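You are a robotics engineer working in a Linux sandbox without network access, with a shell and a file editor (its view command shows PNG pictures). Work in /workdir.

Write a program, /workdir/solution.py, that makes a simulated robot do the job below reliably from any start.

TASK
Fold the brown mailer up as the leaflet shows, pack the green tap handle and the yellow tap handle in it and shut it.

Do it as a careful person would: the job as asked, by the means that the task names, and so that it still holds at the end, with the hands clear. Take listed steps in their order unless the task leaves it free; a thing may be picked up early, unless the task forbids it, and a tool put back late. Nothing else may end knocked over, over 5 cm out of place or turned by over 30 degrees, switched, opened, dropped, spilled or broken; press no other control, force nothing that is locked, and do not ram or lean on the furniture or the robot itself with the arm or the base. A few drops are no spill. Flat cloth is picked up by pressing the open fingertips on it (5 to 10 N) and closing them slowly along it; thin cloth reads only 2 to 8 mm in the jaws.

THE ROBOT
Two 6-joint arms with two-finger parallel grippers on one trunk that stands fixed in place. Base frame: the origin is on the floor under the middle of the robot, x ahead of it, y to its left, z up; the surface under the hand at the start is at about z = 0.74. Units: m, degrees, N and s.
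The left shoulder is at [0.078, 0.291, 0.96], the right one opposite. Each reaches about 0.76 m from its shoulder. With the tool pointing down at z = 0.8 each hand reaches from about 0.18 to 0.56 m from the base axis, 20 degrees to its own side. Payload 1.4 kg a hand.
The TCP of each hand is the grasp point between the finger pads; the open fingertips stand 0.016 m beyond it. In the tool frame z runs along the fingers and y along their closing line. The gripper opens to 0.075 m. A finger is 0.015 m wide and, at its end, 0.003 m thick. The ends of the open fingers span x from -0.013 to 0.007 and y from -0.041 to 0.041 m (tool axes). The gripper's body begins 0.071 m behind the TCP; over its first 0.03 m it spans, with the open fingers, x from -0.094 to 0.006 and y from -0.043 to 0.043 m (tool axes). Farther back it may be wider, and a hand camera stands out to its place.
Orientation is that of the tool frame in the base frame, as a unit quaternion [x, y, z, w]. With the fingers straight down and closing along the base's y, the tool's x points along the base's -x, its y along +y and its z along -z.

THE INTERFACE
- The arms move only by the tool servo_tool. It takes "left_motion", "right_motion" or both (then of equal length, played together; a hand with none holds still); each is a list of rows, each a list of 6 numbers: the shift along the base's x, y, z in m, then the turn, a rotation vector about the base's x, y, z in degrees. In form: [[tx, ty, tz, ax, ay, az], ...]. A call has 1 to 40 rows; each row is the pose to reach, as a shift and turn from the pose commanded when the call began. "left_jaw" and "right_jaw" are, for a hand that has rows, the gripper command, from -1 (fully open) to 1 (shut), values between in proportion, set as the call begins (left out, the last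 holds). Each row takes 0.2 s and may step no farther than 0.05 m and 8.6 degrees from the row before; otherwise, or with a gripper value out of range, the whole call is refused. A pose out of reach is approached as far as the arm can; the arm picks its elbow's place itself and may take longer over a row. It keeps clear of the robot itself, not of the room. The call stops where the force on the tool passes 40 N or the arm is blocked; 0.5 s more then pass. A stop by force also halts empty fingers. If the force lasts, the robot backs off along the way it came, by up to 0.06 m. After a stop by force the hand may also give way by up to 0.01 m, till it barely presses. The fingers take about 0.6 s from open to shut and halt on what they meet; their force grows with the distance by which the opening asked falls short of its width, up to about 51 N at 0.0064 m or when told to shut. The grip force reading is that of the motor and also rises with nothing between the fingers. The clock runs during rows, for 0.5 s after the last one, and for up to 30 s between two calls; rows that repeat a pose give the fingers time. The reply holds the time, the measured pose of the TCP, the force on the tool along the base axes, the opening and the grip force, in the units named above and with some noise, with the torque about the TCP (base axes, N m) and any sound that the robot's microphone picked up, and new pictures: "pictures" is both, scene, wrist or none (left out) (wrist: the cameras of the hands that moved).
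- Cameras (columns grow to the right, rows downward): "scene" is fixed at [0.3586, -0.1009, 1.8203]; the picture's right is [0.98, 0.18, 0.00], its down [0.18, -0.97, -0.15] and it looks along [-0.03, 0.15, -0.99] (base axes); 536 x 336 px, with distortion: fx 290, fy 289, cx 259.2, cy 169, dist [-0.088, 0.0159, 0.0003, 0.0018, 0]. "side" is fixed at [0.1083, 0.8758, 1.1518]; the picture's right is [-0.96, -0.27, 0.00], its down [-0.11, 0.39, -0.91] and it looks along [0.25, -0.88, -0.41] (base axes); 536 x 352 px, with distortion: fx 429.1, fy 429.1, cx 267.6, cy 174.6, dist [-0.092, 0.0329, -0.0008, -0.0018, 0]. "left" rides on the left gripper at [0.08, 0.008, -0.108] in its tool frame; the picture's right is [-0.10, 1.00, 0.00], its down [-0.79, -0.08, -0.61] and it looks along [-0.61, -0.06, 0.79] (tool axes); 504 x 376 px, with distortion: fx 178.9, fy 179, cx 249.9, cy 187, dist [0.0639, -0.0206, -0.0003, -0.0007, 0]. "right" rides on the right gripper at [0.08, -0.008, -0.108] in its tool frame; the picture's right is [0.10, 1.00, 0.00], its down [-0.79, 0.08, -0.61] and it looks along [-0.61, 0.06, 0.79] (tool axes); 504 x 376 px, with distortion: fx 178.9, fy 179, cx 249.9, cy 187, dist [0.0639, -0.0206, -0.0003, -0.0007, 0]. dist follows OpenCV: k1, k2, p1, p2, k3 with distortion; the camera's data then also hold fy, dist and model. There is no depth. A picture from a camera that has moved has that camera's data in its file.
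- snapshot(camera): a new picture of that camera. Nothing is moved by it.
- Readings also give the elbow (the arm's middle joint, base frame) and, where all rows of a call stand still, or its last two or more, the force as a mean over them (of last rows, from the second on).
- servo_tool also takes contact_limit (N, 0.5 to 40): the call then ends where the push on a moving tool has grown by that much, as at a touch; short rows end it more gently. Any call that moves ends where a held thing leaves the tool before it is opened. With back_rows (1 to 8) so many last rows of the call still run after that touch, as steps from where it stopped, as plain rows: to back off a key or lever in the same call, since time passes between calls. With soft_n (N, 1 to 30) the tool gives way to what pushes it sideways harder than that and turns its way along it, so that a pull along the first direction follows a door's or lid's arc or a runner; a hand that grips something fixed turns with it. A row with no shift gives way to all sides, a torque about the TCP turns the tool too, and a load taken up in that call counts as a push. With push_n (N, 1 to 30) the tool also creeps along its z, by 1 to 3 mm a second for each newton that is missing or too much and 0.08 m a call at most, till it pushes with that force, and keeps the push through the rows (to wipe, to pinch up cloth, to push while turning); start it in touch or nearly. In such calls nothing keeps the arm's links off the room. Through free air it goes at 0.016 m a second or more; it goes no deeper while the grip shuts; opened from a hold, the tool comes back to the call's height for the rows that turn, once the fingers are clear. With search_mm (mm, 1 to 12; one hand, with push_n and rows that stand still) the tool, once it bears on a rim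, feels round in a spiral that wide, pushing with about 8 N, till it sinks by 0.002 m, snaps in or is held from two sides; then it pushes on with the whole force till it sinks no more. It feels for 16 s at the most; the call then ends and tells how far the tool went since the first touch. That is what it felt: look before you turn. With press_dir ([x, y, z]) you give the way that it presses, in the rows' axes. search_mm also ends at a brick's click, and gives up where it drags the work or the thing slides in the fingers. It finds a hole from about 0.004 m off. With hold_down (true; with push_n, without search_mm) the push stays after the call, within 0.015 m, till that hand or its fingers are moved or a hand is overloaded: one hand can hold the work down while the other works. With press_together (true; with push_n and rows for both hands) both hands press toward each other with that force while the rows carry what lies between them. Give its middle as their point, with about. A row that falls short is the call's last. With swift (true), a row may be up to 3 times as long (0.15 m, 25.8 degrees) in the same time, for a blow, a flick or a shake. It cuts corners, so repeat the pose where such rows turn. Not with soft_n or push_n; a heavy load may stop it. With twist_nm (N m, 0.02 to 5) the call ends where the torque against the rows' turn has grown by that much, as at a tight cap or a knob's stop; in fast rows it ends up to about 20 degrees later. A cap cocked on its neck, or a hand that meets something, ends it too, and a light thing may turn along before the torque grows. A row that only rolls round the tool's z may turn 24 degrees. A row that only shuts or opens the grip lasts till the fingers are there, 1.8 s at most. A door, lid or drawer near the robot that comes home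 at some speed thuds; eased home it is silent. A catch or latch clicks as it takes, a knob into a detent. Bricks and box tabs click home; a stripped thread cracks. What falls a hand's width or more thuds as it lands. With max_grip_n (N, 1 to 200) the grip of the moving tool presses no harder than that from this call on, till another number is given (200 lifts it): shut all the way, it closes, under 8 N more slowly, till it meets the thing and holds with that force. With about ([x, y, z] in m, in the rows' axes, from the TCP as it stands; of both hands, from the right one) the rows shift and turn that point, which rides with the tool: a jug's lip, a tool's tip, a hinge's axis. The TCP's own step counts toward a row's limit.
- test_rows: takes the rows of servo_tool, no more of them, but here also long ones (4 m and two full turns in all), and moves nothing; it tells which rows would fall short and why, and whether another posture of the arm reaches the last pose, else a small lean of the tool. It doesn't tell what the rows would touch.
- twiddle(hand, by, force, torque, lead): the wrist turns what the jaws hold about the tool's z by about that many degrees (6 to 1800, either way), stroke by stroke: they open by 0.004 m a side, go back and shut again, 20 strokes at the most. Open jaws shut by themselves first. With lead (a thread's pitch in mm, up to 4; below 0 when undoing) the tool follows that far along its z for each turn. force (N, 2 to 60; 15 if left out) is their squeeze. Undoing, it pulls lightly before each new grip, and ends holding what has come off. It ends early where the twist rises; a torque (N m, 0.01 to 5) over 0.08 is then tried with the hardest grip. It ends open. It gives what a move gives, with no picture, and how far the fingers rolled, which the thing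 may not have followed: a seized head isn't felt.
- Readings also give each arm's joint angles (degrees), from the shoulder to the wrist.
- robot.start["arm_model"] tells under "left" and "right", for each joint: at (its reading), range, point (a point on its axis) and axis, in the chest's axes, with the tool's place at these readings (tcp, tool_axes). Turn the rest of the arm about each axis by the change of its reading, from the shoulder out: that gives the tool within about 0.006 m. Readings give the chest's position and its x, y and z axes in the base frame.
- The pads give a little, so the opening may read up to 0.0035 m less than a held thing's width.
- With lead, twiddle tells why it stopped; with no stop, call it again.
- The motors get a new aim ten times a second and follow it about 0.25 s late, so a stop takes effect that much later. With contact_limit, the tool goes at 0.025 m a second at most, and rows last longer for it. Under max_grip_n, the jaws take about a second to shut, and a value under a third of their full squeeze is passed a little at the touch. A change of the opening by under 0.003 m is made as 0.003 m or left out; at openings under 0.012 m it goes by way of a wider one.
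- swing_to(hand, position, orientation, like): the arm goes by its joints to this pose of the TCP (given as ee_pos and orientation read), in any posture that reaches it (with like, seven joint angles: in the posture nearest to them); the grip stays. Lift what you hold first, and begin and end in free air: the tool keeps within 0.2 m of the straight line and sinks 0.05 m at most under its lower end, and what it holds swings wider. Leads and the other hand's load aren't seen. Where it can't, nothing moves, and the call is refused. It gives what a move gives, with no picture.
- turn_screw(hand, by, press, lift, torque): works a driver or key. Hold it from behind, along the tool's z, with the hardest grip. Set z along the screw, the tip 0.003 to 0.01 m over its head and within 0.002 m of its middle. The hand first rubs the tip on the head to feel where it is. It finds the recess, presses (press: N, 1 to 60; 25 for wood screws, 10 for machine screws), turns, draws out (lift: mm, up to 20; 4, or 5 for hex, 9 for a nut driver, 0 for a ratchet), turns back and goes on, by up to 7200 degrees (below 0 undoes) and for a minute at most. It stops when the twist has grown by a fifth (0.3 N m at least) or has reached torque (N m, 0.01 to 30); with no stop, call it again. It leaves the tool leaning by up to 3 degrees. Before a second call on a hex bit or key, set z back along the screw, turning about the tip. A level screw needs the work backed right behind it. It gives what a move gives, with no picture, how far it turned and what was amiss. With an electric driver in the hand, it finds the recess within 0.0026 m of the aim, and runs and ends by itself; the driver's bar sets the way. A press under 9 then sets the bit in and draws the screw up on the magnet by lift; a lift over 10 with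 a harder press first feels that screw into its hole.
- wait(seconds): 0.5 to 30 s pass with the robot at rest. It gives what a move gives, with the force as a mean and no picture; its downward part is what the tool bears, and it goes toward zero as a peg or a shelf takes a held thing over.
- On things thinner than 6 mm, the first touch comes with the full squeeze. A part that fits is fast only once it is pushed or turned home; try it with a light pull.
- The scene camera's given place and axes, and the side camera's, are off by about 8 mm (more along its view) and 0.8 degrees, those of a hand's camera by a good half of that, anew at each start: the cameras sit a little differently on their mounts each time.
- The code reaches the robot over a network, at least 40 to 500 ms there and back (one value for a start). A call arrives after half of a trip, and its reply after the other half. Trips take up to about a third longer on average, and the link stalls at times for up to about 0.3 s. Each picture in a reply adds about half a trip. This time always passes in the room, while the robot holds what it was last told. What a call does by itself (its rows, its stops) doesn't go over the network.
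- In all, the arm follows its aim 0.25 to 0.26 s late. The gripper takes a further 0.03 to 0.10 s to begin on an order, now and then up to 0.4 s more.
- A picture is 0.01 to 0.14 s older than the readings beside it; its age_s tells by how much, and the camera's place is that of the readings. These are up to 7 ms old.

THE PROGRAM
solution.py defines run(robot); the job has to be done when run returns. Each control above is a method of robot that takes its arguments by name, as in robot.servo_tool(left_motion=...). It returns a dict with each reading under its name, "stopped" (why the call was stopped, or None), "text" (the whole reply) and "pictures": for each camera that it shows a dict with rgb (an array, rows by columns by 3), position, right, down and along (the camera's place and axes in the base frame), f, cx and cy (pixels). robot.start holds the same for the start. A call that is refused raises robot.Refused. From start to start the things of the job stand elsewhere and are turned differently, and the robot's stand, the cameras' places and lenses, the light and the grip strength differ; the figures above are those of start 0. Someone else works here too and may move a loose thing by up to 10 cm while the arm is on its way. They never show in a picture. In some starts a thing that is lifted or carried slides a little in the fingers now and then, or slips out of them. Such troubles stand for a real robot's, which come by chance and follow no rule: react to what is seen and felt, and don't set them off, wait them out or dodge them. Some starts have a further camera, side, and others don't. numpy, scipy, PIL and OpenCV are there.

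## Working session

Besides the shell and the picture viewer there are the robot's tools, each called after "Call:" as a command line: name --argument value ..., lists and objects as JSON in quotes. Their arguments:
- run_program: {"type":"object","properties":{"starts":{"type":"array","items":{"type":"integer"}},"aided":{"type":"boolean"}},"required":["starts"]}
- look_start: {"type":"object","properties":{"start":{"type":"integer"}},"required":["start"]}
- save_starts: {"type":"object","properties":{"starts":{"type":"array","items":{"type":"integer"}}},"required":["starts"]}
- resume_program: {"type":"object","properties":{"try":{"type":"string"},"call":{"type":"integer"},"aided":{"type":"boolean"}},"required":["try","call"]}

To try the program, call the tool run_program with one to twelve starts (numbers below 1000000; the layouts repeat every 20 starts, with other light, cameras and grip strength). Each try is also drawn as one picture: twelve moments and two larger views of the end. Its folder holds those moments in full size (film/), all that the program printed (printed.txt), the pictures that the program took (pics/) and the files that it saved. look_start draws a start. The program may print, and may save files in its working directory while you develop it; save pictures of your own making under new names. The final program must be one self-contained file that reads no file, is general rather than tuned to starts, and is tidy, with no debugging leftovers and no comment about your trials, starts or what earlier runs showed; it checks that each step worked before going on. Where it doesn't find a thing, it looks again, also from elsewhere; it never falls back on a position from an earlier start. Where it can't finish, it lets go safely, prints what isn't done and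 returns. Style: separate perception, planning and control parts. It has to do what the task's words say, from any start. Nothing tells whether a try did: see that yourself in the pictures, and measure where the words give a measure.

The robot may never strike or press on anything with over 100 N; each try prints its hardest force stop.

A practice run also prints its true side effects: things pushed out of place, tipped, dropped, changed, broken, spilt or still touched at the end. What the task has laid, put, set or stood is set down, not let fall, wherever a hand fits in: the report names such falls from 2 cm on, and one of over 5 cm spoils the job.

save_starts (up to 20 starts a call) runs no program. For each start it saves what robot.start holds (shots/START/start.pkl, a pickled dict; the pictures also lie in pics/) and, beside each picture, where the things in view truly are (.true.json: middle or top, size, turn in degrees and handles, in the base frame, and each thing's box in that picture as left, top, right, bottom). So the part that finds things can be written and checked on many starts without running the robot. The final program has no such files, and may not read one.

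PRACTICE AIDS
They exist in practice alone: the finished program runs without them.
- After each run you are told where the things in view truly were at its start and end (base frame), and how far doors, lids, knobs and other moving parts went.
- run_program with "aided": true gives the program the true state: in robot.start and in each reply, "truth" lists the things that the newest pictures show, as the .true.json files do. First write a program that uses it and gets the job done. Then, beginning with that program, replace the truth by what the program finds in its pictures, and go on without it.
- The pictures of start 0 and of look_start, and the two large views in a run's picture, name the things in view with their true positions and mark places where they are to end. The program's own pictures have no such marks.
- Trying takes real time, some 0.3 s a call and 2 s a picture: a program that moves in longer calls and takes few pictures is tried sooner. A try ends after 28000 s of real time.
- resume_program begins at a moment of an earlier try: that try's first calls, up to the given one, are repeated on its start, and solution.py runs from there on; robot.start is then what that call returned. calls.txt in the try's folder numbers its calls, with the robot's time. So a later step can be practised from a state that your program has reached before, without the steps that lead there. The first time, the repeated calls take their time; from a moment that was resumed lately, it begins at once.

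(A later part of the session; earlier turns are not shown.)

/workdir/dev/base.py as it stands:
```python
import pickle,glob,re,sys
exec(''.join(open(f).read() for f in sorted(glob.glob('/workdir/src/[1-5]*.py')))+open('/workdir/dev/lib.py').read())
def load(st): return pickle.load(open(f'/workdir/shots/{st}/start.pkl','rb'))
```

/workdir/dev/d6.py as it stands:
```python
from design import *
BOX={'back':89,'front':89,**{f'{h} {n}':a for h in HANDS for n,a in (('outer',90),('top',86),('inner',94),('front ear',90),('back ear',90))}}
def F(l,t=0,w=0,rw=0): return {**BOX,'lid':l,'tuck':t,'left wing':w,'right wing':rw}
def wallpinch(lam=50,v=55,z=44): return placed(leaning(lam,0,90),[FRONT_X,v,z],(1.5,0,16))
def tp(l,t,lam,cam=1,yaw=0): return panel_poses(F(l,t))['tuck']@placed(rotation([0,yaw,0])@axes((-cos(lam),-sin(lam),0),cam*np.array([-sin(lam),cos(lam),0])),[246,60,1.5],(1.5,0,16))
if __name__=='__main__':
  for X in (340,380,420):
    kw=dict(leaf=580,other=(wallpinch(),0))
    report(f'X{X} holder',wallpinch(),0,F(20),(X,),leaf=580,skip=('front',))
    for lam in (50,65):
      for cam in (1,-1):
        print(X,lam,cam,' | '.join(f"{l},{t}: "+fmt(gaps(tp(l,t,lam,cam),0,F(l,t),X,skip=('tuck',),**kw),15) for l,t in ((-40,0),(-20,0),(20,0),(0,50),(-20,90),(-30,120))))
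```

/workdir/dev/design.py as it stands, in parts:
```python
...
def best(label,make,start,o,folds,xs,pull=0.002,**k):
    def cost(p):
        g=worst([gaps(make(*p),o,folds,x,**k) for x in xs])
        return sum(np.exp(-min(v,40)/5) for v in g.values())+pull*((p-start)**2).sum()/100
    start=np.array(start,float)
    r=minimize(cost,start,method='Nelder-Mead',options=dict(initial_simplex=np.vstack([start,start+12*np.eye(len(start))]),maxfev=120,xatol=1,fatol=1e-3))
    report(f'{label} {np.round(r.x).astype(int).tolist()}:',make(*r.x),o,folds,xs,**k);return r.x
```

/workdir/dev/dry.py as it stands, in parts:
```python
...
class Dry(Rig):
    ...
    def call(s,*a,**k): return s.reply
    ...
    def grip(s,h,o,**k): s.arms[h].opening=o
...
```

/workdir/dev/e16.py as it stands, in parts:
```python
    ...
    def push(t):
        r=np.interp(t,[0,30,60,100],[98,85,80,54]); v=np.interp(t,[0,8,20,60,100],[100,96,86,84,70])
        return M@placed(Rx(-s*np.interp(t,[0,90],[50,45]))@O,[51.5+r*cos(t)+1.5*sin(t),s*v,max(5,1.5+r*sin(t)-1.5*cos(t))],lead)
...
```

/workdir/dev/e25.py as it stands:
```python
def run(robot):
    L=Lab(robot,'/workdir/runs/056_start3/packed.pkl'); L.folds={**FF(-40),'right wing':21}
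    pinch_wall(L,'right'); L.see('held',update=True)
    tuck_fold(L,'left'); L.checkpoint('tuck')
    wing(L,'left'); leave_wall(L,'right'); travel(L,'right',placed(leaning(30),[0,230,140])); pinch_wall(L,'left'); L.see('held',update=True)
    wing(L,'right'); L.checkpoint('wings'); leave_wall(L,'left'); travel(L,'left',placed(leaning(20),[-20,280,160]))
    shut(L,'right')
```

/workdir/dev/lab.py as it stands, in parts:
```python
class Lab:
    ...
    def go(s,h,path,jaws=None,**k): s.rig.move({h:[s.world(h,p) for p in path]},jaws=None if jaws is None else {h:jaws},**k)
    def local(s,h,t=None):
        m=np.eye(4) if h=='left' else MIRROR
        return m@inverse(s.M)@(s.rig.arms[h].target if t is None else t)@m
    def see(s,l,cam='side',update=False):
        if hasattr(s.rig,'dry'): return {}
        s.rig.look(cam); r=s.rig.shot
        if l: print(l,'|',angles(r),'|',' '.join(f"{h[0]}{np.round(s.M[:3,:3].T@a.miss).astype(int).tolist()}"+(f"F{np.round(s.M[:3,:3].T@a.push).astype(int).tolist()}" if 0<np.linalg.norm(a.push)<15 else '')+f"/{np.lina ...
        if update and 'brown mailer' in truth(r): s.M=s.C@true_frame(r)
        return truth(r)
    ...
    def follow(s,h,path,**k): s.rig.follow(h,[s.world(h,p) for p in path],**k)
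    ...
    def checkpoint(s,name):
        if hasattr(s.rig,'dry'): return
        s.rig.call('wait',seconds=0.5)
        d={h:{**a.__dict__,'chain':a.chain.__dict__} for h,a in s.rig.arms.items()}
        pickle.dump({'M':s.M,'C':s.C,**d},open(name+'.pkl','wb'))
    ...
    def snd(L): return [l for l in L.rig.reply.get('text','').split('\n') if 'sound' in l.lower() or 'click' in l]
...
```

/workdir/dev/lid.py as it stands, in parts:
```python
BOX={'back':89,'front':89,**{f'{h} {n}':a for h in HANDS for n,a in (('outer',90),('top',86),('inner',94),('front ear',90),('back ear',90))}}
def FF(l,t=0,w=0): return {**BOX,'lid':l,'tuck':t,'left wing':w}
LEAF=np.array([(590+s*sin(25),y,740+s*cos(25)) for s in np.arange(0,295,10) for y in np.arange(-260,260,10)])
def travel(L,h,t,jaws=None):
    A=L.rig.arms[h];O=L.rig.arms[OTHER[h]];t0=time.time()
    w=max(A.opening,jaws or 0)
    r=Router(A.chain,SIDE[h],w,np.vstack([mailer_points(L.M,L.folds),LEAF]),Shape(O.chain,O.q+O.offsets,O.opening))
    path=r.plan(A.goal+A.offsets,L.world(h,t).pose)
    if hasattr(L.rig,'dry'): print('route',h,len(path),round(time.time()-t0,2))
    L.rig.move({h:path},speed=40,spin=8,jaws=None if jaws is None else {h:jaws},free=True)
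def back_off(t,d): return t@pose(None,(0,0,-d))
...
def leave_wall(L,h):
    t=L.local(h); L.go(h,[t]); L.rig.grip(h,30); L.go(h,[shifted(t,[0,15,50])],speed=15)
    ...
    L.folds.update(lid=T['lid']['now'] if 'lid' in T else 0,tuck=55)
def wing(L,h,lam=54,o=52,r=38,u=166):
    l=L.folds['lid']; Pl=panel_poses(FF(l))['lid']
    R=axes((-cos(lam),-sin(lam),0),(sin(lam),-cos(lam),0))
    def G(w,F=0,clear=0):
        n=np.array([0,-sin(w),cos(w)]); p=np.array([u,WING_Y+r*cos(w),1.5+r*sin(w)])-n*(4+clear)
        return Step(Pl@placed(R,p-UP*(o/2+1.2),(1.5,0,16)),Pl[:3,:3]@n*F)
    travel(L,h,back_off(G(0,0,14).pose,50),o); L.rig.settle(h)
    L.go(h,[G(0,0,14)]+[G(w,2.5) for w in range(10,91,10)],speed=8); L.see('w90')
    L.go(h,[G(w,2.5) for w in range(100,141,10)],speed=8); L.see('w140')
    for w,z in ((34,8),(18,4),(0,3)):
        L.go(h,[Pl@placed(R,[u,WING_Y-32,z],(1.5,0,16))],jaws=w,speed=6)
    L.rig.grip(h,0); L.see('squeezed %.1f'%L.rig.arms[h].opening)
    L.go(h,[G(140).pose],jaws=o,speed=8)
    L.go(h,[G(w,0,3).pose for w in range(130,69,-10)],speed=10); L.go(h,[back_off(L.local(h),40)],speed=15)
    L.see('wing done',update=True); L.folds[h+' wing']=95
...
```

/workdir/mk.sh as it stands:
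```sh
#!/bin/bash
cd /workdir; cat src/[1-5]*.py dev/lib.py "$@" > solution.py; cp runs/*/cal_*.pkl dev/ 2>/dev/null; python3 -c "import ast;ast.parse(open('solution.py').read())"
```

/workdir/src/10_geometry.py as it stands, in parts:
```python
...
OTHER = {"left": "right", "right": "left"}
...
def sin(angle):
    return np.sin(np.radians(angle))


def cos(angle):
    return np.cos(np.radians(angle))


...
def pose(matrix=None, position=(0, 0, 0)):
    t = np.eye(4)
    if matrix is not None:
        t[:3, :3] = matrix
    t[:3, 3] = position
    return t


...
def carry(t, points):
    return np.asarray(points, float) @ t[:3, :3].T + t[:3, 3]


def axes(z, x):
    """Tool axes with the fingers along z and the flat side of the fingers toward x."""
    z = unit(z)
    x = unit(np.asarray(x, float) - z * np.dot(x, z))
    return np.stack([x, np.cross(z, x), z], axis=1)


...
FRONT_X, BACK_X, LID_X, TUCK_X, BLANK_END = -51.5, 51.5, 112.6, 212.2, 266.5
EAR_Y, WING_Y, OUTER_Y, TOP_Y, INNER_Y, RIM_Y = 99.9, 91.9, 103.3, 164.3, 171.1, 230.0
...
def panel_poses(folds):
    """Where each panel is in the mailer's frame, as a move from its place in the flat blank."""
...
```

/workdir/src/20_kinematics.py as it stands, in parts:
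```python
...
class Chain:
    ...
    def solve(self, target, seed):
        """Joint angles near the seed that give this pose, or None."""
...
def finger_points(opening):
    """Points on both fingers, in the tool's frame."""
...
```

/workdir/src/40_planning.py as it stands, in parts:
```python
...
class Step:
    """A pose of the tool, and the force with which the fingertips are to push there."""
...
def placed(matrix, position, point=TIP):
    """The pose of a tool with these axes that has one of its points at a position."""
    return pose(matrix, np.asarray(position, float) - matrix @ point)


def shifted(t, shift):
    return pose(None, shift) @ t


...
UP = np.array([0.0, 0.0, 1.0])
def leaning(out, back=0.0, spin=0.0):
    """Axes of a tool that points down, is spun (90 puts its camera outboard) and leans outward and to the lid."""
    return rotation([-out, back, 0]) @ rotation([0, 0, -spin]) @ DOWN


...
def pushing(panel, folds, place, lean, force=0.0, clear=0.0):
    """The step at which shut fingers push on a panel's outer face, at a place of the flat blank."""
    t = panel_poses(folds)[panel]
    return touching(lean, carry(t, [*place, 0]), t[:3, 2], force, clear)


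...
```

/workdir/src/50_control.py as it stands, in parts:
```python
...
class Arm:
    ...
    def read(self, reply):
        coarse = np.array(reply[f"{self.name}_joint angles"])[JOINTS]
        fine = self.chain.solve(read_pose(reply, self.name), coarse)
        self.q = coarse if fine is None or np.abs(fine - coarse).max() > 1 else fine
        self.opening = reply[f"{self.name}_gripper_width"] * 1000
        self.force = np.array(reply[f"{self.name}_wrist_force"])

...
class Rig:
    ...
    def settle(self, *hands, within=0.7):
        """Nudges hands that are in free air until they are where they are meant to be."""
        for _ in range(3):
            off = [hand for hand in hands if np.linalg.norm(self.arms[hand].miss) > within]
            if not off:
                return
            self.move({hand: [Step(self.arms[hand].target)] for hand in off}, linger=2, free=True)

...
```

View /workdir/v/s.png

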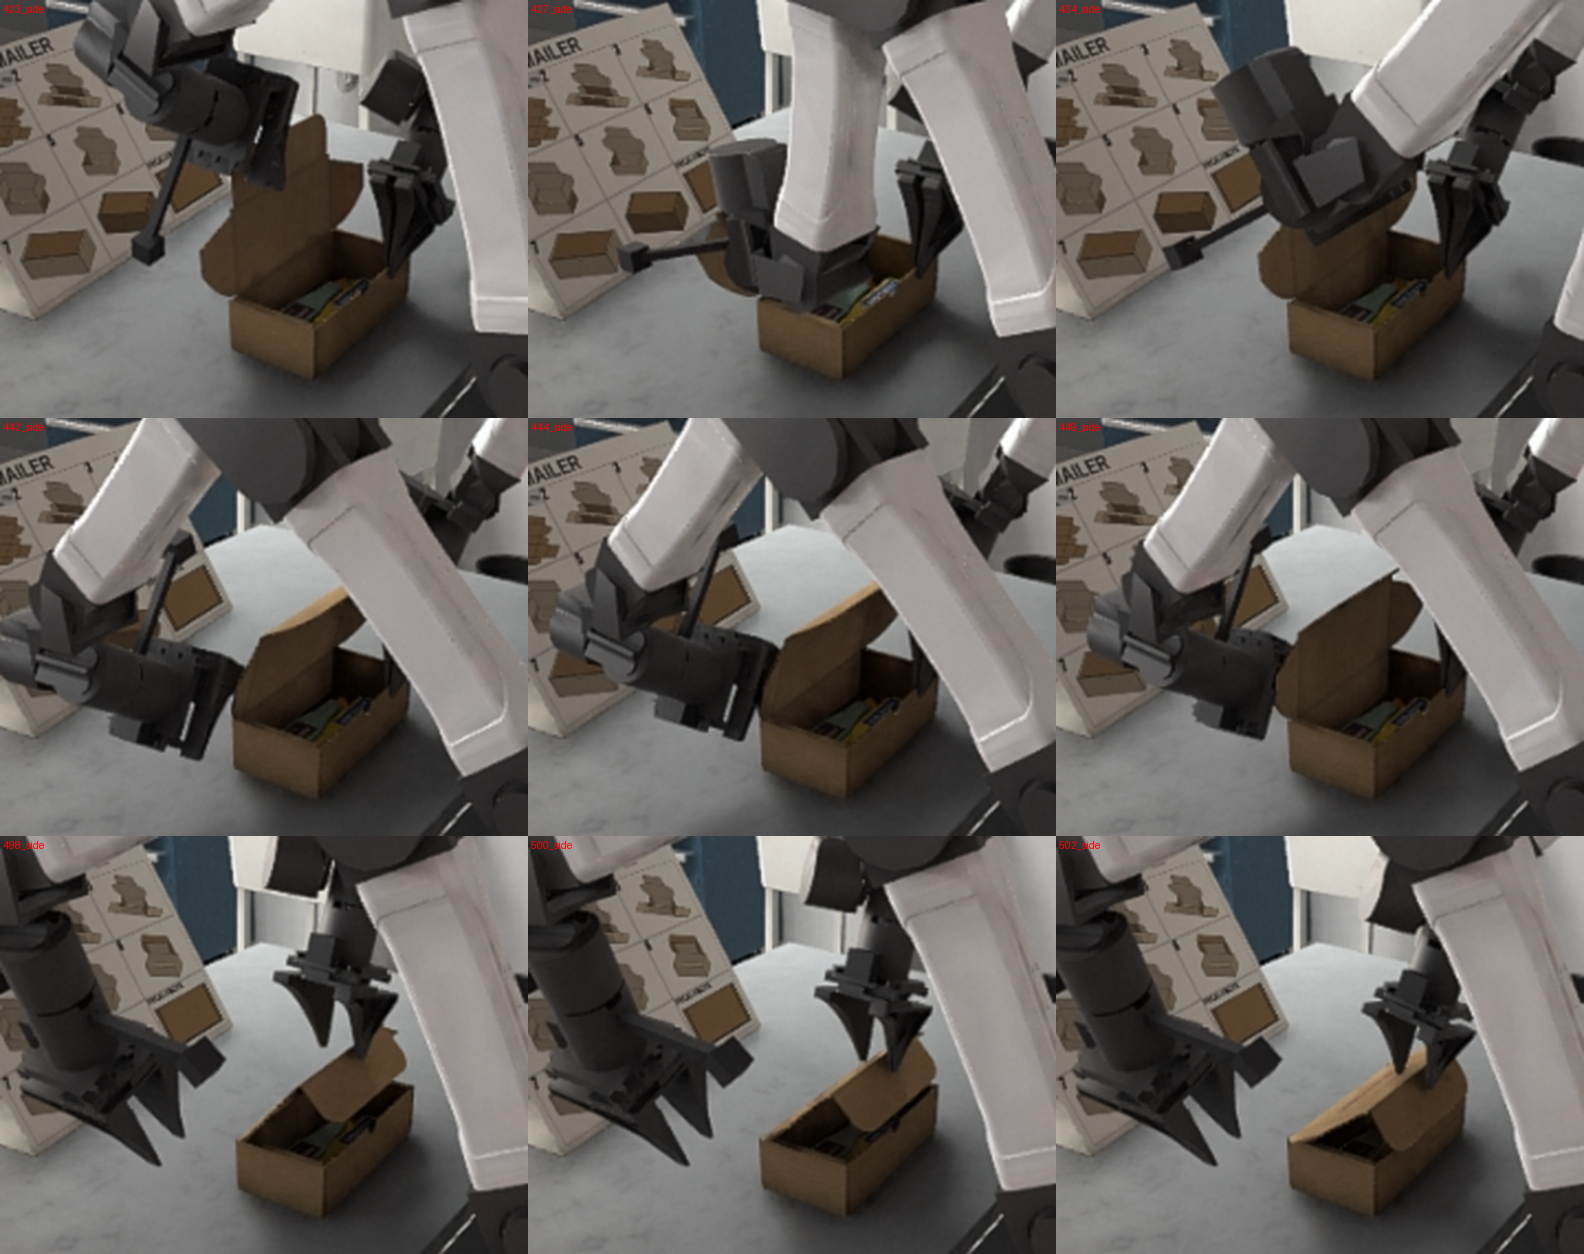

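```bash
cd /workdir/dev; python3 - <<'EOF'
s=open('lid.py').read()
a=s.index("def wing(")
s=s[:a]+'''def wing(L,h,lam=54,o=54,r=40,u=154):
    l=L.folds['lid']; Pl=panel_poses(FF(l))['lid']
    R=axes((-cos(lam),-sin(lam),0),(sin(lam),-cos(lam),0))
    def G(w,F=0,clear=0):
        n=np.array([0,-sin(w),cos(w)]); p=np.array([u,WING_Y+r*cos(w),1.5+r*sin(w)+2.2*F*cos(w)])-n*(4+clear)
        return Step(Pl@placed(R,p-UP*(o/2+1.2),(1.5,0,16)),Pl[:3,:3]@n*F)
    travel(L,h,back_off(G(0,0,14).pose,50),o); L.rig.settle(h)
    L.go(h,[G(0,0,14),G(0)],speed=10)
    for a in (30,60,90,120,145):
        L.follow(h,[G(w,3.2) for w in (a-20,a-10,a)],most=3); L.see('w%d'%a)
    for w,z in ((34,8),(18,4),(0,3)):
        L.go(h,[Pl@placed(R,[u,WING_Y-32,z],(1.5,0,16))],jaws=w,speed=6)
    L.rig.grip(h,0); L.see('squeezed %.1f'%L.rig.arms[h].opening)
    L.go(h,[G(140).pose],jaws=o,speed=8)
    L.go(h,[G(w,0,3).pose for w in range(130,69,-10)],speed=10); L.go(h,[back_off(L.local(h),40)],speed=15)
    L.see('wing done',update=True); L.folds[h+' wing']=95
def shut(L,h,v=10,rho=34,Mt=170):
    def G(l,t,w,lean,Ml=0,share=1,clear=0):
        Q=panel_poses(FF(l,t));P=Q['tuck']; R=leaning(18,lean,90); p=carry(P,[TUCK_X+rho,v,-clear-1])
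        A=[(-(p-c)[2],(p-c)[0]) for c in (carry(P,[TUCK_X,v,1.5]),carry(Q['lid'],[LID_X,v,1.5]))]
        f=np.linalg.solve(A,[Mt,Ml])*share
        return Step(placed(R,p,(1.5,(w/2+1.2)*np.sign(-R[0,1]),16)),(f[0],0,f[1]))
    l=L.folds['lid']
    travel(L,h,G(l,48,44,-18,clear=28).pose,44); L.rig.settle(h)
    L.go(h,[G(l,48,44,-14,0,0,4),G(l,52,44,-14,0,.3)],speed=5)
    L.follow(h,[G(l+4,70,44,-12,80),G(l+8,90,44,-10,100)],most=3); L.see('t90')
    L.follow(h,[G(14,108,42,-8,120),G(22,116,38,-6,140)],most=3); L.see('t116')
    L.rig.grip(h,36)
    for k in ((30,116,36,-6,150),(45,116,36,-13,170),(55,116,36,-23,170),(66,116,36,-32,170)):
        L.follow(h,[G(*k)],most=3); L.see('l%d'%k[0])
'''
open('lid.py','w').write(s)
s=open('e25.py').read().split('\n')
open('e26.py','w').write('\n'.join([s[0],"    L=Lab(robot,'/workdir/runs/058_start3/tuck.pkl'); L.folds={**FF(-4,54),'right wing':21}"]+s[4:]))
EOF
python3 dry.py 3 lab.py lid.py e26.py 2>&1 | tail; cd ..; ./mk.sh dev/lab.py dev/lid.py dev/e26.py
```

```text
route left 16 0.16
route right 10 0.19
route left 14 0.23
wall 0
route right 8 0.03
route left 11 0.14
route right 18 0.39
```

Call:
resume_program --try "058_start3" --call 374 --aided true

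```text
start 3: the program ran to its end; ended at 1057 s after 117 calls; force stops 0; side effects: handle box lid is still touched; handle box flap is still touched; picture: runs/059_start3/film.png
truly, at the start (base frame, m): brown mailer middle [0.368, 0.042, 0.741], turned -90.0 degrees; green tap handle middle [0.475, 0.423, 0.749], turned -91.0 degrees; brown mailer inside top [0.372, 0.042, 0.743], turned -90.0 degrees; yellow tap handle middle [0.566, -0.192, 0.749], turned -173.0 degrees; brown mailer left wall top middle [0.368, 0.21, 0.741], turned to -0.0 degrees (shut 90.0, open 0.0); brown mailer left outer wall middle [0.368, 0.176, 0.741], turned to -0.0 degrees (shut 90.0, open 0.0); brown mailer left inner wall middle [0.368, 0.243, 0.741], turned to -0.0 degrees (shut 90.0, open 0.0); brown mailer left front ear middle [0.287, 0.165, 0.741], turned to -0.0 degrees (shut 90.0, open 0.0); brown mailer left back ear middle [0.449, 0.165, 0.741], turned to 0.0 degrees (shut 90.0, open 0.0); brown mailer front wall middle [0.286, 0.042, 0.741], turned to 0.0 degrees (shut 90.0, open 0.0); brown mailer back wall middle [0.45, 0.042, 0.741], turned to -0.0 degrees (shut 90.0, open 0.0); brown mailer left lid wing middle [0.53, 0.157, 0.741], turned to 0.0 degrees (shut 90.0, open 0.0); brown mailer lid middle [0.531, 0.043, 0.741], turned to -0.0 degrees (shut 90.0, open 0.0); brown mailer right front ear middle [0.288, -0.08, 0.741], turned to -0.0 degrees (shut 90.0, open 0.0); brown mailer right outer wall middle [0.368, -0.092, 0.741], turned to -0.0 degrees (shut 90.0, open 0.0); brown mailer right inner wall middle [0.368, -0.158, 0.741], turned to -0.0 degrees (shut 90.0, open 0.0)
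truly, at the end (base frame, m): brown mailer middle [0.442, 0.043, 0.741], turned -86.0 degrees; green tap handle middle [0.456, 0.053, 0.752], turned 92.0 degrees; brown mailer inside top [0.446, 0.043, 0.743], turned -86.0 degrees; yellow tap handle middle [0.421, 0.035, 0.752], turned -88.0 degrees; brown mailer tuck flap middle [0.381, 0.039, 0.812], turned to 71.2 degrees (shut 90.0, open 0.0); brown mailer lid middle [0.445, 0.043, 0.818], turned to 70.6 degrees (shut 90.0, open 0.0); brown mailer front wall middle [0.391, 0.04, 0.772], turned to 90.4 degrees (shut 90.0, open 0.0); brown mailer right lid wing middle [0.443, -0.046, 0.797], turned to 99.0 degrees (shut 90.0, open 0.0); brown mailer right wall top middle [0.448, -0.057, 0.803], turned to 83.1 degrees (shut 90.0, open 0.0); brown mailer right front ear middle [0.42, -0.059, 0.77], turned to 89.5 degrees (shut 90.0, open 0.0); brown mailer right inner wall middle [0.448, -0.053, 0.774], turned to 96.2 degrees (shut 90.0, open 0.0); brown mailer right outer wall middle [0.449, -0.061, 0.772], turned to 89.6 degrees (shut 90.0, open 0.0); brown mailer left lid wing middle [0.432, 0.131, 0.797], turned to 99.4 degrees (shut 90.0, open 0.0); brown mailer back wall middle [0.493, 0.046, 0.772], turned to 91.3 degrees (shut 90.0, open 0.0); brown mailer left wall top middle [0.436, 0.143, 0.803], turned to 85.3 degrees (shut 90.0, open 0.0); brown mailer left inner wall middle [0.436, 0.139, 0.773], turned to 94.0 degrees (shut 90.0, open 0.0)
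truly, parts that move: brown mailer left wall top turns from 90 (shut) to 0 (open) degrees: -0 at the start, -0 to 85.6 on the way, 85.3 at the end; brown mailer left outer wall turns from 90 (shut) to 0 (open) degrees: -0 at the start, -0 to 89.6 on the way, 89.6 at the end; brown mailer left inner wall turns from 90 (shut) to 0 (open) degrees: -0 at the start, -0 to 94 on the way, 94 at the end; brown mailer left front ear turns from 90 (shut) to 0 (open) degrees: -0 at the start, -0 to 89.5 on the way, 89.5 at the end; brown mailer left back ear turns from 90 (shut) to 0 (open) degrees: 0 at the start, 0 to 0 on the way, 0 at the end; brown mailer front wall turns from 90 (shut) to 0 (open) degrees: 0 at the start, 0 to 91.3 on the way, 90.4 at the end; brown mailer back wall turns from 90 (shut) to 0 (open) degrees: -0 at the start, -0 to 91.3 on the way, 91.3 at the end; brown mailer left lid wing turns from 90 (shut) to 0 (open) degrees: 0 at the start, 0 to 172 on the way, 99.4 at the end
6 tuck=53 Lfe=89 Lo=90 Lt=85 Li=94 Lw=172 Ro=90 Rt=83 Ri=96 M=[412.0, 41.0, 741.0],2.0,t0 | l[0, -1, 0]/2 r[3, 0, 1]F[0, 0, -10]/9
wing done | B=89 F=90 lid=-7 Lfe=89 Lo=90 Lt=85 Li=94 Lw=100 Ro=90 Rt=83 Ri=96 Rw=21 M=[412.0, 41.0, 741.0],2.0,t0 | l[-2, -1, -1]/4 r[3, 0, 1]F[0, 0, -10]/9
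wall 2.4
held | B=89 F=90 lid=-7 tuck=53 Lfe=89 Lo=90 Lt=85 Li=94 Lw=100 Rt=83 Ri=96 Rw=21 M=[412.0, 40.0, 741.0],2.0,t0 | l[2, -2, 3]F[0, 0, -10]/12 r[-3, 0, -2]/1
w30 | B=90 F=90 lid=-4 Lfe=89 Lo=90 Lt=85 Li=94 Lw=100 Ro=90 Rt=83 Ri=96 Rw=31 M=[412.0, 40.0, 741.0],2.0,t0 | l[1, -2, 3]F[0, 0, -10]/10 r[-1, -1, 1]F[0, 0, 0]/4
w60 | B=90 F=90 Lfe=90 Lo=90 Lt=85 Li=94 Lw=100 Ro=90 Rt=83 Ri=96 Rw=51 M=[412.0, 40.0, 742.0],2.0,t0 | l[1, -2, 3]F[0, 0, -10]/10 r[-2, 1, -2]F[-1, 0, 0]/1
w90 | B=90 F=90 Lfe=90 Lo=90 Lt=85 Li=94 Lw=100 Ro=90 Rt=83 Ri=96 Rw=86 M=[412.0, 40.0, 741.0],2.0,t0 | l[1, -2, 3]F[0, 0, -10]/10 r[0, 0, 0]F[-1, 1, 0]/3
w120 | F=90 lid=-10 tuck=53 Lfe=90 Lo=90 Lt=85 Li=94 Lw=100 Ro=90 Rt=83 Ri=96 Rw=120 M=[412.0, 40.0, 741.0],2.0,t0 | l[1, -2, 3]F[0, 0, -10]/10 r[-2, 1, -3]F[2, 2, 0]/3
w145 | F=90 lid=-14 tuck=53 Lfe=89 Lo=90 Lt=85 Li=94 Lw=100 Ro=90 Rt=83 Ri=96 Rw=145 M=[412.0, 40.0, 741.0],2.0,t0 | l[1, -2, 3]F[0, 0, -10]/10 r[-2, 0, -3]F[2, 2, -2]/3
squeezed 6.0 | F=90 lid=-6 tuck=53 Lfe=90 Lo=90 Lt=85 Li=94 Lw=100 Ro=90 Rt=83 Ri=96 Rw=172 M=[412.0, 40.0, 742.0],2.0,t0 | l[2, -2, 3]F[0, 0, -10]/10 r[3, 2, -1]/5
wing done | B=90 F=90 lid=-8 Lfe=90 Lo=90 Lt=85 Li=94 Lw=100 Ro=90 Rt=83 Ri=96 Rw=99 M=[412.0, 40.0, 741.0],2.0,t0 | l[1, -1, 3]F[0, 0, -10]/9 r[-1, 1, -1]/1
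t90 | B=90 F=90 lid=9 tuck=77 Lo=90 Lt=85 Li=94 Lw=100 Ro=90 Rt=83 Ri=96 Rw=99 M=[412.0, 40.0, 741.0],2.0,t0 | l[-1, 0, 0]/1 r[0, 2, -1]F[0, 0, -2]/5
t116 | B=90 F=90 lid=34 tuck=90 Lo=90 Lt=85 Li=94 Lw=100 Ro=90 Rt=83 Ri=96 Rw=99 M=[427.0, 46.0, 741.0],0.0,t0 | l[-1, 0, 1]/0 r[-3, -3, 1]F[3, 1, -4]/3
l30 | B=91 F=90 lid=42 tuck=83 Lfe=90 Lt=85 Li=94 Lw=99 Ro=90 Rt=83 Ri=96 Rw=99 M=[434.0, 46.0, 741.0],2.0,t0 | l[-1, 0, 0]/1 r[-2, 0, 3]F[2, -1, -3]/5
l45 | B=91 F=90 lid=56 tuck=75 Lfe=90 Lt=85 Li=94 Lw=99 Ro=90 Rt=83 Ri=96 Rw=99 M=[437.0, 42.0, 741.0],4.0,t0 | l[-1, 0, 0]/2 r[-3, 2, 3]F[2, 1, -3]/2
l55 | B=91 F=90 lid=63 tuck=72 Lfe=90 Lt=85 Li=94 Lw=99 Ro=90 Rt=83 Ri=96 Rw=99 M=[439.0, 42.0, 741.0],4.0,t0 | l[-1, 0, 0]/1 r[-6, 4, 0]F[3, 0, -2]/2
l66 | B=91 F=90 lid=71 tuck=71 Lfe=90 Lt=85 Li=94 Lw=99 Ro=90 Rt=83 Ri=96 Rw=99 M=[442.0, 43.0, 741.0],4.0,t0 | l[-1, 0, 0]/1 r[-7, 4, -2]F[3, 1, -2]/2
```

```bash
cd /workdir/dev; cat > pr.sh <<'EOF'
#!/bin/bash
# prints a try's output without the settled box angles
sed -E 's/ [LR](be|fe|o)=(89|90)//g; s/ [LR]t=8[3-6]//g; s/ [LR]i=9[3-6]//g; s/ [BF]=(89|90|91)//g; s/\.0//g' /workdir/runs/$1*/printed.txt | cut -c1-${2:-170}
EOF
chmod +x pr.sh; ./pr.sh 059 | head -9; grep -n wait ../runs/059_start3/calls.txt | tail -1
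```

```text
w30 | lid=6 Lw=13 Rw=21 M=[412, 41, 742],3,t1 | l[-1, 1, 0]F[-2, -1, 0]/6 r[3, 0, 1]F[0, 0, -10]/10
w60 | lid=10 Lw=32 Rw=21 M=[412, 41, 743],3,t1 | l[-1, -1, 1]F[-2, -2, 1]/6 r[3, 0, 1]F[0, 0, -10]/12
w90 | lid=2 Lw=85 Rw=21 M=[412, 41, 742],3,t0 | l[-1, 0, -1]F[-1, -3, 0]/6 r[3, 0, 1]F[0, 0, -10]/10
w120 | lid=-9 tuck=53 Lw=121 M=[412, 41, 741],3,t0 | l[0, 1, 0]F[1, -1, 0]/1 r[3, 0, 1]F[0, 0, -10]/11
w145 | lid=-14 tuck=53 Lw=143 M=[412, 41, 741],2,t0 | l[-1, -2, -2]F[1, 0, 0]/2 r[3, 0, 1]F[0, 0, -10]/11
squeezed 6.2 | lid=-6 tuck=53 Lw=172 M=[412, 41, 741],2,t0 | l[0, -1, 0]/2 r[3, 0, 1]F[0, 0, -10]/9
wing done | lid=-7 Lw=100 Rw=21 M=[412, 41, 741],2,t0 | l[-2, -1, -1]/4 r[3, 0, 1]F[0, 0, -10]/9
wall 2.4
held | lid=-7 tuck=53 Lw=100 Rw=21 M=[412, 40, 741],2,t0 | l[2, -2, 3]F[0, 0, -10]/12 r[-3, 0, -2]/1
457:457 988.9 s wait
```

```bash
cd /workdir/dev; python3 - <<'EOF'
s=open('lid.py').read()
a=s.index("    L.rig.grip(h,36)\n")
s=s[:a]+'''    L.follow(h,[G(28,118,38,-5,140)],most=3); L.see('l28')
    def C(l,lean,F,t=118):
        g=G(l,t,34,lean); return Step(g.pose,F)
    L.go(h,[C(28,-5,(1,0,-5))],jaws=34); L.see('pinched %.1f'%L.rig.arms[h].opening)
    o=OTHER[h]; t=L.local(o); L.go(o,[t]); L.rig.grip(o,16); L.go(o,[shifted(t,[0,20,22]),shifted(t,[-25,90,60])],speed=15); L.see('alone')
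    for k in ((38,-8,(0,0,-4)),(47,-15,(0,0,-3)),(55,-23,(0,0,-3)),(61,-28,(0,0,-3)),(67,-32,(0,0,-3))):
        L.go(h,[C(*k)],speed=5); L.see('l%d'%k[0])
    L.checkpoint('tucked')
'''
open('lid.py','w').write(s)
open('e27.py','w').write('''def run(robot):
    L=Lab(robot,'/workdir/runs/059_start3/wings.pkl'); L.folds={**FF(-7,53,100),'right wing':100}
    shut(L,'right')
''')
EOF
python3 dry.py 3 lab.py lid.py e27.py 2>&1 | tail; cd ..; ./mk.sh dev/lab.py dev/lid.py dev/e27.py
```

```text
route right 17 0.37
```

Call:
resume_program --try "059_start3" --call 457 --aided true

```text
start 3: the program ran to its end; ended at 1054 s after 36 calls; force stops 0; side effects: handle box lid is still touched; handle box flap is still touched; picture: runs/060_start3/film.png
truly, at the start (base frame, m): brown mailer middle [0.368, 0.042, 0.741], turned -90.0 degrees; green tap handle middle [0.475, 0.423, 0.749], turned -91.0 degrees; brown mailer inside top [0.372, 0.042, 0.743], turned -90.0 degrees; yellow tap handle middle [0.566, -0.192, 0.749], turned -173.0 degrees; brown mailer left wall top middle [0.368, 0.21, 0.741], turned to -0.0 degrees (shut 90.0, open 0.0); brown mailer left outer wall middle [0.368, 0.176, 0.741], turned to -0.0 degrees (shut 90.0, open 0.0); brown mailer left inner wall middle [0.368, 0.243, 0.741], turned to -0.0 degrees (shut 90.0, open 0.0); brown mailer left front ear middle [0.287, 0.165, 0.741], turned to -0.0 degrees (shut 90.0, open 0.0); brown mailer left back ear middle [0.449, 0.165, 0.741], turned to 0.0 degrees (shut 90.0, open 0.0); brown mailer front wall middle [0.286, 0.042, 0.741], turned to 0.0 degrees (shut 90.0, open 0.0); brown mailer back wall middle [0.45, 0.042, 0.741], turned to -0.0 degrees (shut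 90.0, open 0.0); brown mailer left lid wing middle [0.53, 0.157, 0.741], turned to 0.0 degrees (shut 90.0, open 0.0); brown mailer lid middle [0.531, 0.043, 0.741], turned to -0.0 degrees (shut 90.0, open 0.0); brown mailer right front ear middle [0.288, -0.08, 0.741], turned to -0.0 degrees (shut 90.0, open 0.0); brown mailer right outer wall middle [0.368, -0.092, 0.741], turned to -0.0 degrees (shut 90.0, open 0.0); brown mailer right inner wall middle [0.368, -0.158, 0.741], turned to -0.0 degrees (shut 90.0, open 0.0)
truly, at the end (base frame, m): brown mailer middle [0.422, 0.039, 0.741], turned -90.0 degrees; green tap handle middle [0.438, 0.048, 0.752], turned 89.0 degrees; brown mailer inside top [0.426, 0.039, 0.743], turned -90.0 degrees; yellow tap handle middle [0.403, 0.032, 0.752], turned -91.0 degrees; brown mailer tuck flap middle [0.367, 0.04, 0.798], turned to 84.4 degrees (shut 90.0, open 0.0); brown mailer lid middle [0.424, 0.039, 0.813], turned to 76.3 degrees (shut 90.0, open 0.0); brown mailer front wall middle [0.371, 0.04, 0.772], turned to 90.4 degrees (shut 90.0, open 0.0); brown mailer right lid wing middle [0.418, -0.049, 0.792], turned to 99.0 degrees (shut 90.0, open 0.0); brown mailer right wall top middle [0.421, -0.061, 0.803], turned to 83.1 degrees (shut 90.0, open 0.0); brown mailer right front ear middle [0.393, -0.061, 0.77], turned to 89.5 degrees (shut 90.0, open 0.0); brown mailer right inner wall middle [0.421, -0.057, 0.774], turned to 96.2 degrees (shut 90.0, open 0.0); brown mailer right outer wall middle [0.421, -0.064, 0.772], turned to 89.6 degrees (shut 90.0, open 0.0); brown mailer back wall middle [0.473, 0.039, 0.772], turned to 91.3 degrees (shut 90.0, open 0.0); brown mailer left wall top middle [0.423, 0.139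, 0.803], turned to 85.2 degrees (shut 90.0, open 0.0); brown mailer left lid wing middle [0.42, 0.128, 0.792], turned to 98.5 degrees (shut 90.0, open 0.0); brown mailer right back ear middle [0.45, -0.061, 0.77], turned to 89.5 degrees (shut 90.0, open 0.0)
truly, parts that move: brown mailer left wall top turns from 90 (shut) to 0 (open) degrees: -0 at the start, -0 to 85.5 on the way, 85.2 at the end; brown mailer left outer wall turns from 90 (shut) to 0 (open) degrees: -0 at the start, -0 to 89.6 on the way, 89.6 at the end; brown mailer left inner wall turns from 90 (shut) to 0 (open) degrees: -0 at the start, -0 to 94.1 on the way, 94.1 at the end; brown mailer left front ear turns from 90 (shut) to 0 (open) degrees: -0 at the start, -0 to -0 on the way, -0 at the end; brown mailer left back ear turns from 90 (shut) to 0 (open) degrees: 0 at the start, 0 to 0 on the way, 0 at the end; brown mailer front wall turns from 90 (shut) to 0 (open) degrees: 0 at the start, 0 to 91.1 on the way, 90.4 at the end; brown mailer back wall turns from 90 (shut) to 0 (open) degrees: -0 at the start, -0 to 91.3 on the way, 91.3 at the end; brown mailer left lid wing turns from 90 (shut) to 0 (open) degrees: 0 at the start, 0 to 172 on the way, 98.5 at the end
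t90 | B=90 F=90 lid=6 tuck=77 Lo=90 Lt=85 Li=94 Lw=100 Rfe=90 Rt=83 Ri=96 Rw=99 M=[412.0, 39.0, 741.0],2.0,t0 | l[2, -1, 3]F[0, 0, -10]/10 r[-2, 3, -1]F[0, 1, -2]/3
t116 | B=90 F=90 lid=23 tuck=107 Lo=90 Lt=85 Li=94 Lw=100 Ro=90 Rt=83 Ri=96 Rw=99 M=[412.0, 39.0, 741.0],2.0,t0 | l[2, -1, 3]F[0, 0, -10]/10 r[6, 2, 6]F[3, 1, -6]/8
l28 | B=90 F=90 lid=24 tuck=108 Lo=90 Lt=85 Li=94 Lw=100 Ro=90 Rt=83 Ri=96 Rw=99 M=[412.0, 39.0, 741.0],2.0,t0 | l[2, -1, 3]F[0, 0, -10]/9 r[2, 2, 0]F[3, 0, -5]/5
pinched 32.8 | B=90 F=90 lid=29 tuck=114 Lo=90 Lt=85 Li=94 Lw=99 Ro=90 Rt=83 Ri=96 Rw=99 M=[412.0, 39.0, 741.0],2.0,t0 | l[2, -1, 3]F[0, 0, -10]/10 r[2, 2, 1]F[1, 0, -5]/5
alone | B=91 F=90 lid=30 tuck=114 Lo=90 Lt=85 Li=94 Lw=99 Ro=90 Rt=83 Ri=96 Rw=99 M=[415.0, 39.0, 741.0],0.0,t0 | l[-3, -1, -1]/1 r[1, 2, 2]F[1, 0, -5]/6
l38 | B=91 F=90 lid=43 tuck=105 Lo=90 Lt=85 Li=94 Lw=98 Rfe=90 Rt=83 Ri=96 Rw=99 M=[415.0, 39.0, 741.0],0.0,t0 | l[-3, -1, 0]/2 r[6, 1, 1]F[0, 0, -4]/6
l47 | B=91 F=90 lid=54 tuck=102 Lo=90 Lt=85 Lw=98 Rfe=90 Ro=90 Rt=83 Ri=96 Rw=99 M=[415.0, 39.0, 741.0],0.0,t0 | l[-3, -1, 0]/2 r[8, 1, 2]F[0, 0, -3]/3
l55 | B=91 F=90 lid=63 tuck=97 Lo=90 Lt=85 Lw=98 Rfe=90 Ro=90 Rt=83 Ri=96 Rw=99 M=[418.0, 39.0, 741.0],0.0,t0 | l[-3, -1, 0]/2 r[7, 1, 4]F[0, 0, -3]/3
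l61 | B=91 F=90 lid=70 tuck=91 Lt=85 Lw=98 Rbe=90 Rfe=90 Ro=90 Rt=83 Ri=96 Rw=99 M=[419.0, 39.0, 741.0],0.0,t0 | l[-2, -1, 0]/0 r[8, 0, 4]F[0, 0, -3]/4
l67 | B=91 F=90 lid=76 tuck=84 Lt=85 Lw=98 Rbe=90 Rfe=90 Ro=90 Rt=83 Ri=96 Rw=99 M=[422.0, 39.0, 741.0],-1.0,t0 | l[-2, -1, 0]/1 r[7, 1, 5]F[0, 0, -3]/3
```

```bash
cd /workdir/dev; cat > d10.py <<'EOF'
from d6 import *
def G(l,t,w,lean,v,out=18,rho=32):
    P=panel_poses(F(l,t))['tuck']; R=leaning(out,lean,90)
    return placed(R,carry(P,[TUCK_X+rho,v,-1]),(1.5,(w/2+1.2)*np.sign(-R[0,1]),16))
def stop(o,v):
    def make(*l):
        R=leaning(*l); c=carry(pose(R),finger_points(o)); c=c[finger_points(o)[:,2]>15]; k=c[:,0].argmin()
        return pose(R,np.array([53.5,v,42])-c[k])
    return make
for X in (370,412):
  for o,v in ((0,30),(0,55),(50,40)):
    for p in ((45,20,30),(55,15,-70),(55,20,90)):
        best(f'X{X} o{o} v{v}',stop(o,v),p,o,F(-7,53,100,100),(X,),leaf=585,other=(G(40,115,44,-20,-v),44),pushes=None,pull=0.004)
EOF
time python3 d10.py
```

```text
X370 o0 v30 [42, 21, 22]: back=4 lid=6 leaf=15
X370 o0 v30 [31, 31, -67]: lid=-1 Lwing=0 joint=5 back=5 leaf=6 tuck=13 table=19
X370 o0 v30 [42, 22, 23]: back=4 lid=7 leaf=14
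X370 o0 v55 [58, 20, 32]: back=3 lid=6 Lwing=8 leaf=11 Lback ear=16 Louter=17 Linner=18 Ltop=18
X370 o0 v55 [31, 30, -74]: back=5 lid=7 joint=9 Lwing=10 Lback ear=13 Louter=14 leaf=14 tuck=16 Linner=17 Ltop=18
X370 o0 v55 [57, 27, 63]: back=4 lid=7 Lwing=8 leaf=12 joint=14 Lback ear=16 Linner=17 Ltop=17 Louter=17
X370 o50 v40 [44, 17, 20]: back=3 lid=5 leaf=12 Lwing=14
X370 o50 v40 [24, 25, -74]: lid=3 back=4 joint=8 Lwing=9 leaf=10 Lback ear=16 Louter=17 Linner=20 Ltop=20
X370 o50 v40 [48, 27, 89]: back=4 lid=5 Lwing=6 joint=10 leaf=15 tuck=16
X412 o0 v30 [55, 12, 39]: lid=-1 Lwing=-1 back=1 leaf=13
X412 o0 v30 [30, 15, -59]: lid=-1 tuck=-1 Lwing=-1 back=1 leaf=13 arm=14
X412 o0 v30 [58, 17, 64]: lid=-1 Lwing=-1 back=1 leaf=10 tuck=13
X412 o0 v55 [47, 14, 46]: lid=-1 Lwing=-1 back=1 leaf=11 tuck=17 Lback ear=18 Linner=18 Ltop=19 Louter=19
X412 o0 v55 [27, -5, -47]: back=-1 lid=-1 Lwing=-1 arm=3 tuck=11 Ltop=11 Linner=11 Louter=11 Lback ear=11
X412 o0 v55 [49, 25, 93]: tuck=-1 Lwing=-1 lid=-0 back=3 joint=8 leaf=12 Ltop=15 Linner=15 Lback ear=15 Louter=16
X412 o50 v40 [19, 38, 37]: joint=-50 back=8 lid=10 table=17
X412 o50 v40 [33, -13, -43]: Lwing=-1 back=-1 lid=-1 arm=2 tuck=3 Ltop=9 Linner=10 Louter=10 Lback ear=11
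X412 o50 v40 [47, 19, 97]: lid=-1 tuck=-1 Lwing=1 back=2 leaf=16 joint=19
real	0m14.710s
user	0m14.505s
sys	0m0.292s
```

```bash
cd /workdir/dev; python3 - <<'EOF'
s=open('lid.py').read()
a=s.index("def shut(")
s=s[:a]+'''def backstop(L,o,F=0,clear=0,v=28):
    return pushing('back',BOX,(BACK_X+42,v),(46,20,25),F,clear)
def shut(L,h,v=-12,rho=34,Mt=170,w=46):
    o=OTHER[h]
    def G(l,t,lean,Ml=0,share=1,clear=0):
        Q=panel_poses(FF(l,t));P=Q['tuck']; R=leaning(18,lean,90); p=carry(P,[TUCK_X+rho,v,-clear-1])
        A=[(-(p-c)[2],(p-c)[0]) for c in (carry(P,[TUCK_X,v,1.5]),carry(Q['lid'],[LID_X,v,1.5]))]
        f=np.linalg.solve(A,[Mt,Ml])*share
        return Step(placed(R,p,(1.5,(w/2+1.2)*np.sign(-R[0,1]),16)),(f[0],0,f[1]))
    l=L.folds['lid']
    travel(L,o,shifted(backstop(L,o,0,16).pose,[0,60,10]),0); L.go(o,[backstop(L,o,0,12)],speed=15); L.rig.settle(o); L.go(o,[backstop(L,o)],speed=4); L.see('stop')
    travel(L,h,G(l,48,-18,clear=28).pose,w); L.rig.settle(h)
    L.go(h,[G(l,48,-14,0,0,4),G(l,52,-14,0,.3)],speed=5)
    for k in ((l+4,70,-12,80),(l+8,90,-10,90),(14,108,-8,90),(24,116,-10,90),(35,116,-15,90),(45,116,-22,90),(54,116,-30,90),(60,114,-35,90),(66,110,-40,90)):
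        g=G(*k); L.go(o,[backstop(L,o,max(g.push[0]-1,0))])
        L.follow(h,[g],most=3); L.see('l%d'%k[0])
    L.checkpoint('tucked')
    def B(l,r,lean,F):
        R=leaning(18,lean,90); p=carry(panel_poses(FF(l))['lid'],[LID_X+r,v,-1])
        return Step(placed(R,p,(1.5,(w/2+1.2)*np.sign(R[0,1]),16)),(0,0,-F))
    L.go(o,[backstop(L,o)])
    L.go(h,[B(68,72,-25,1)],speed=5); L.see('over')
    L.go(h,[B(78,72,-12,4)],speed=5); L.see('78')
    L.go(h,[B(88,72,-8,6)],speed=5); L.see('88'); print(L.snd())
    L.go(h,[B(91,72,-8,12)],speed=5); L.see('91'); print(L.snd())
    t=L.local(h); L.go(h,[t,shifted(t,[0,0,80])],speed=8); L.see('free'); print(L.rig.clicks)
    L.rig.call('wait',seconds=10); L.see('later')
'''
open('lid.py','w').write(s)
open('e27.py','w').write('''def run(robot):
    L=Lab(robot,'/workdir/runs/059_start3/wings.pkl'); L.folds={**FF(-7,53,100),'right wing':100}
    LEAF[:,0]+=70
    leave_wall(L,'left'); L.see('left',update=True)
    shut(L,'right')
''')
EOF
python3 dry.py 3 lab.py lid.py e27.py 2>&1 | tail; cd ..; ./mk.sh dev/lab.py dev/lid.py dev/e27.py
```

```text
  File "e27.py", line 5, in run
    shut(L,'right')
    ~~~~^^^^^^^^^^^
  File "lid.py", line 60, in shut
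    travel(L,o,shifted(backstop(L,o,0,16).pose,[0,60,10]),0); L.go(o,[backstop(L,o,0,12)],speed=15); L.rig.settle(o); L.go(o,[backstop(L,o)],speed=4); L.see('stop')
    ~~~~~~^^^^^^^^^^^^^^^^^^^^^^^^^^^^^^^^^^^^^^^^^^^^^^^^^^
  File "lid.py", line 8, in travel
    path=r.plan(A.goal+A.offsets,L.world(h,t).pose)
  File "<string>", line 667, in plan
base.Trouble: there is no free way for an arm
```

```bash
cd /workdir/dev; cat > e27.py <<'EOF'
def run(robot):
    L=Lab(robot,'/workdir/runs/059_start3/wings.pkl'); L.folds={**FF(-7,53,100),'right wing':100}
    t=L.local('left'); L.go('left',[t]); L.follow('left',[shifted(t,[-48,0,1])],speed=8,most=3); L.M=L.M@pose(None,(-48,0,0))
    leave_wall(L,'left'); L.see('left',update=True)
    shut(L,'right')
EOF
python3 dry.py 3 lab.py lid.py e27.py 2>&1 | tail; cd ..; ./mk.sh dev/lab.py dev/lid.py dev/e27.py
```

```text
route left 20 1.03
route right 19 0.46
[]
[]
0
```

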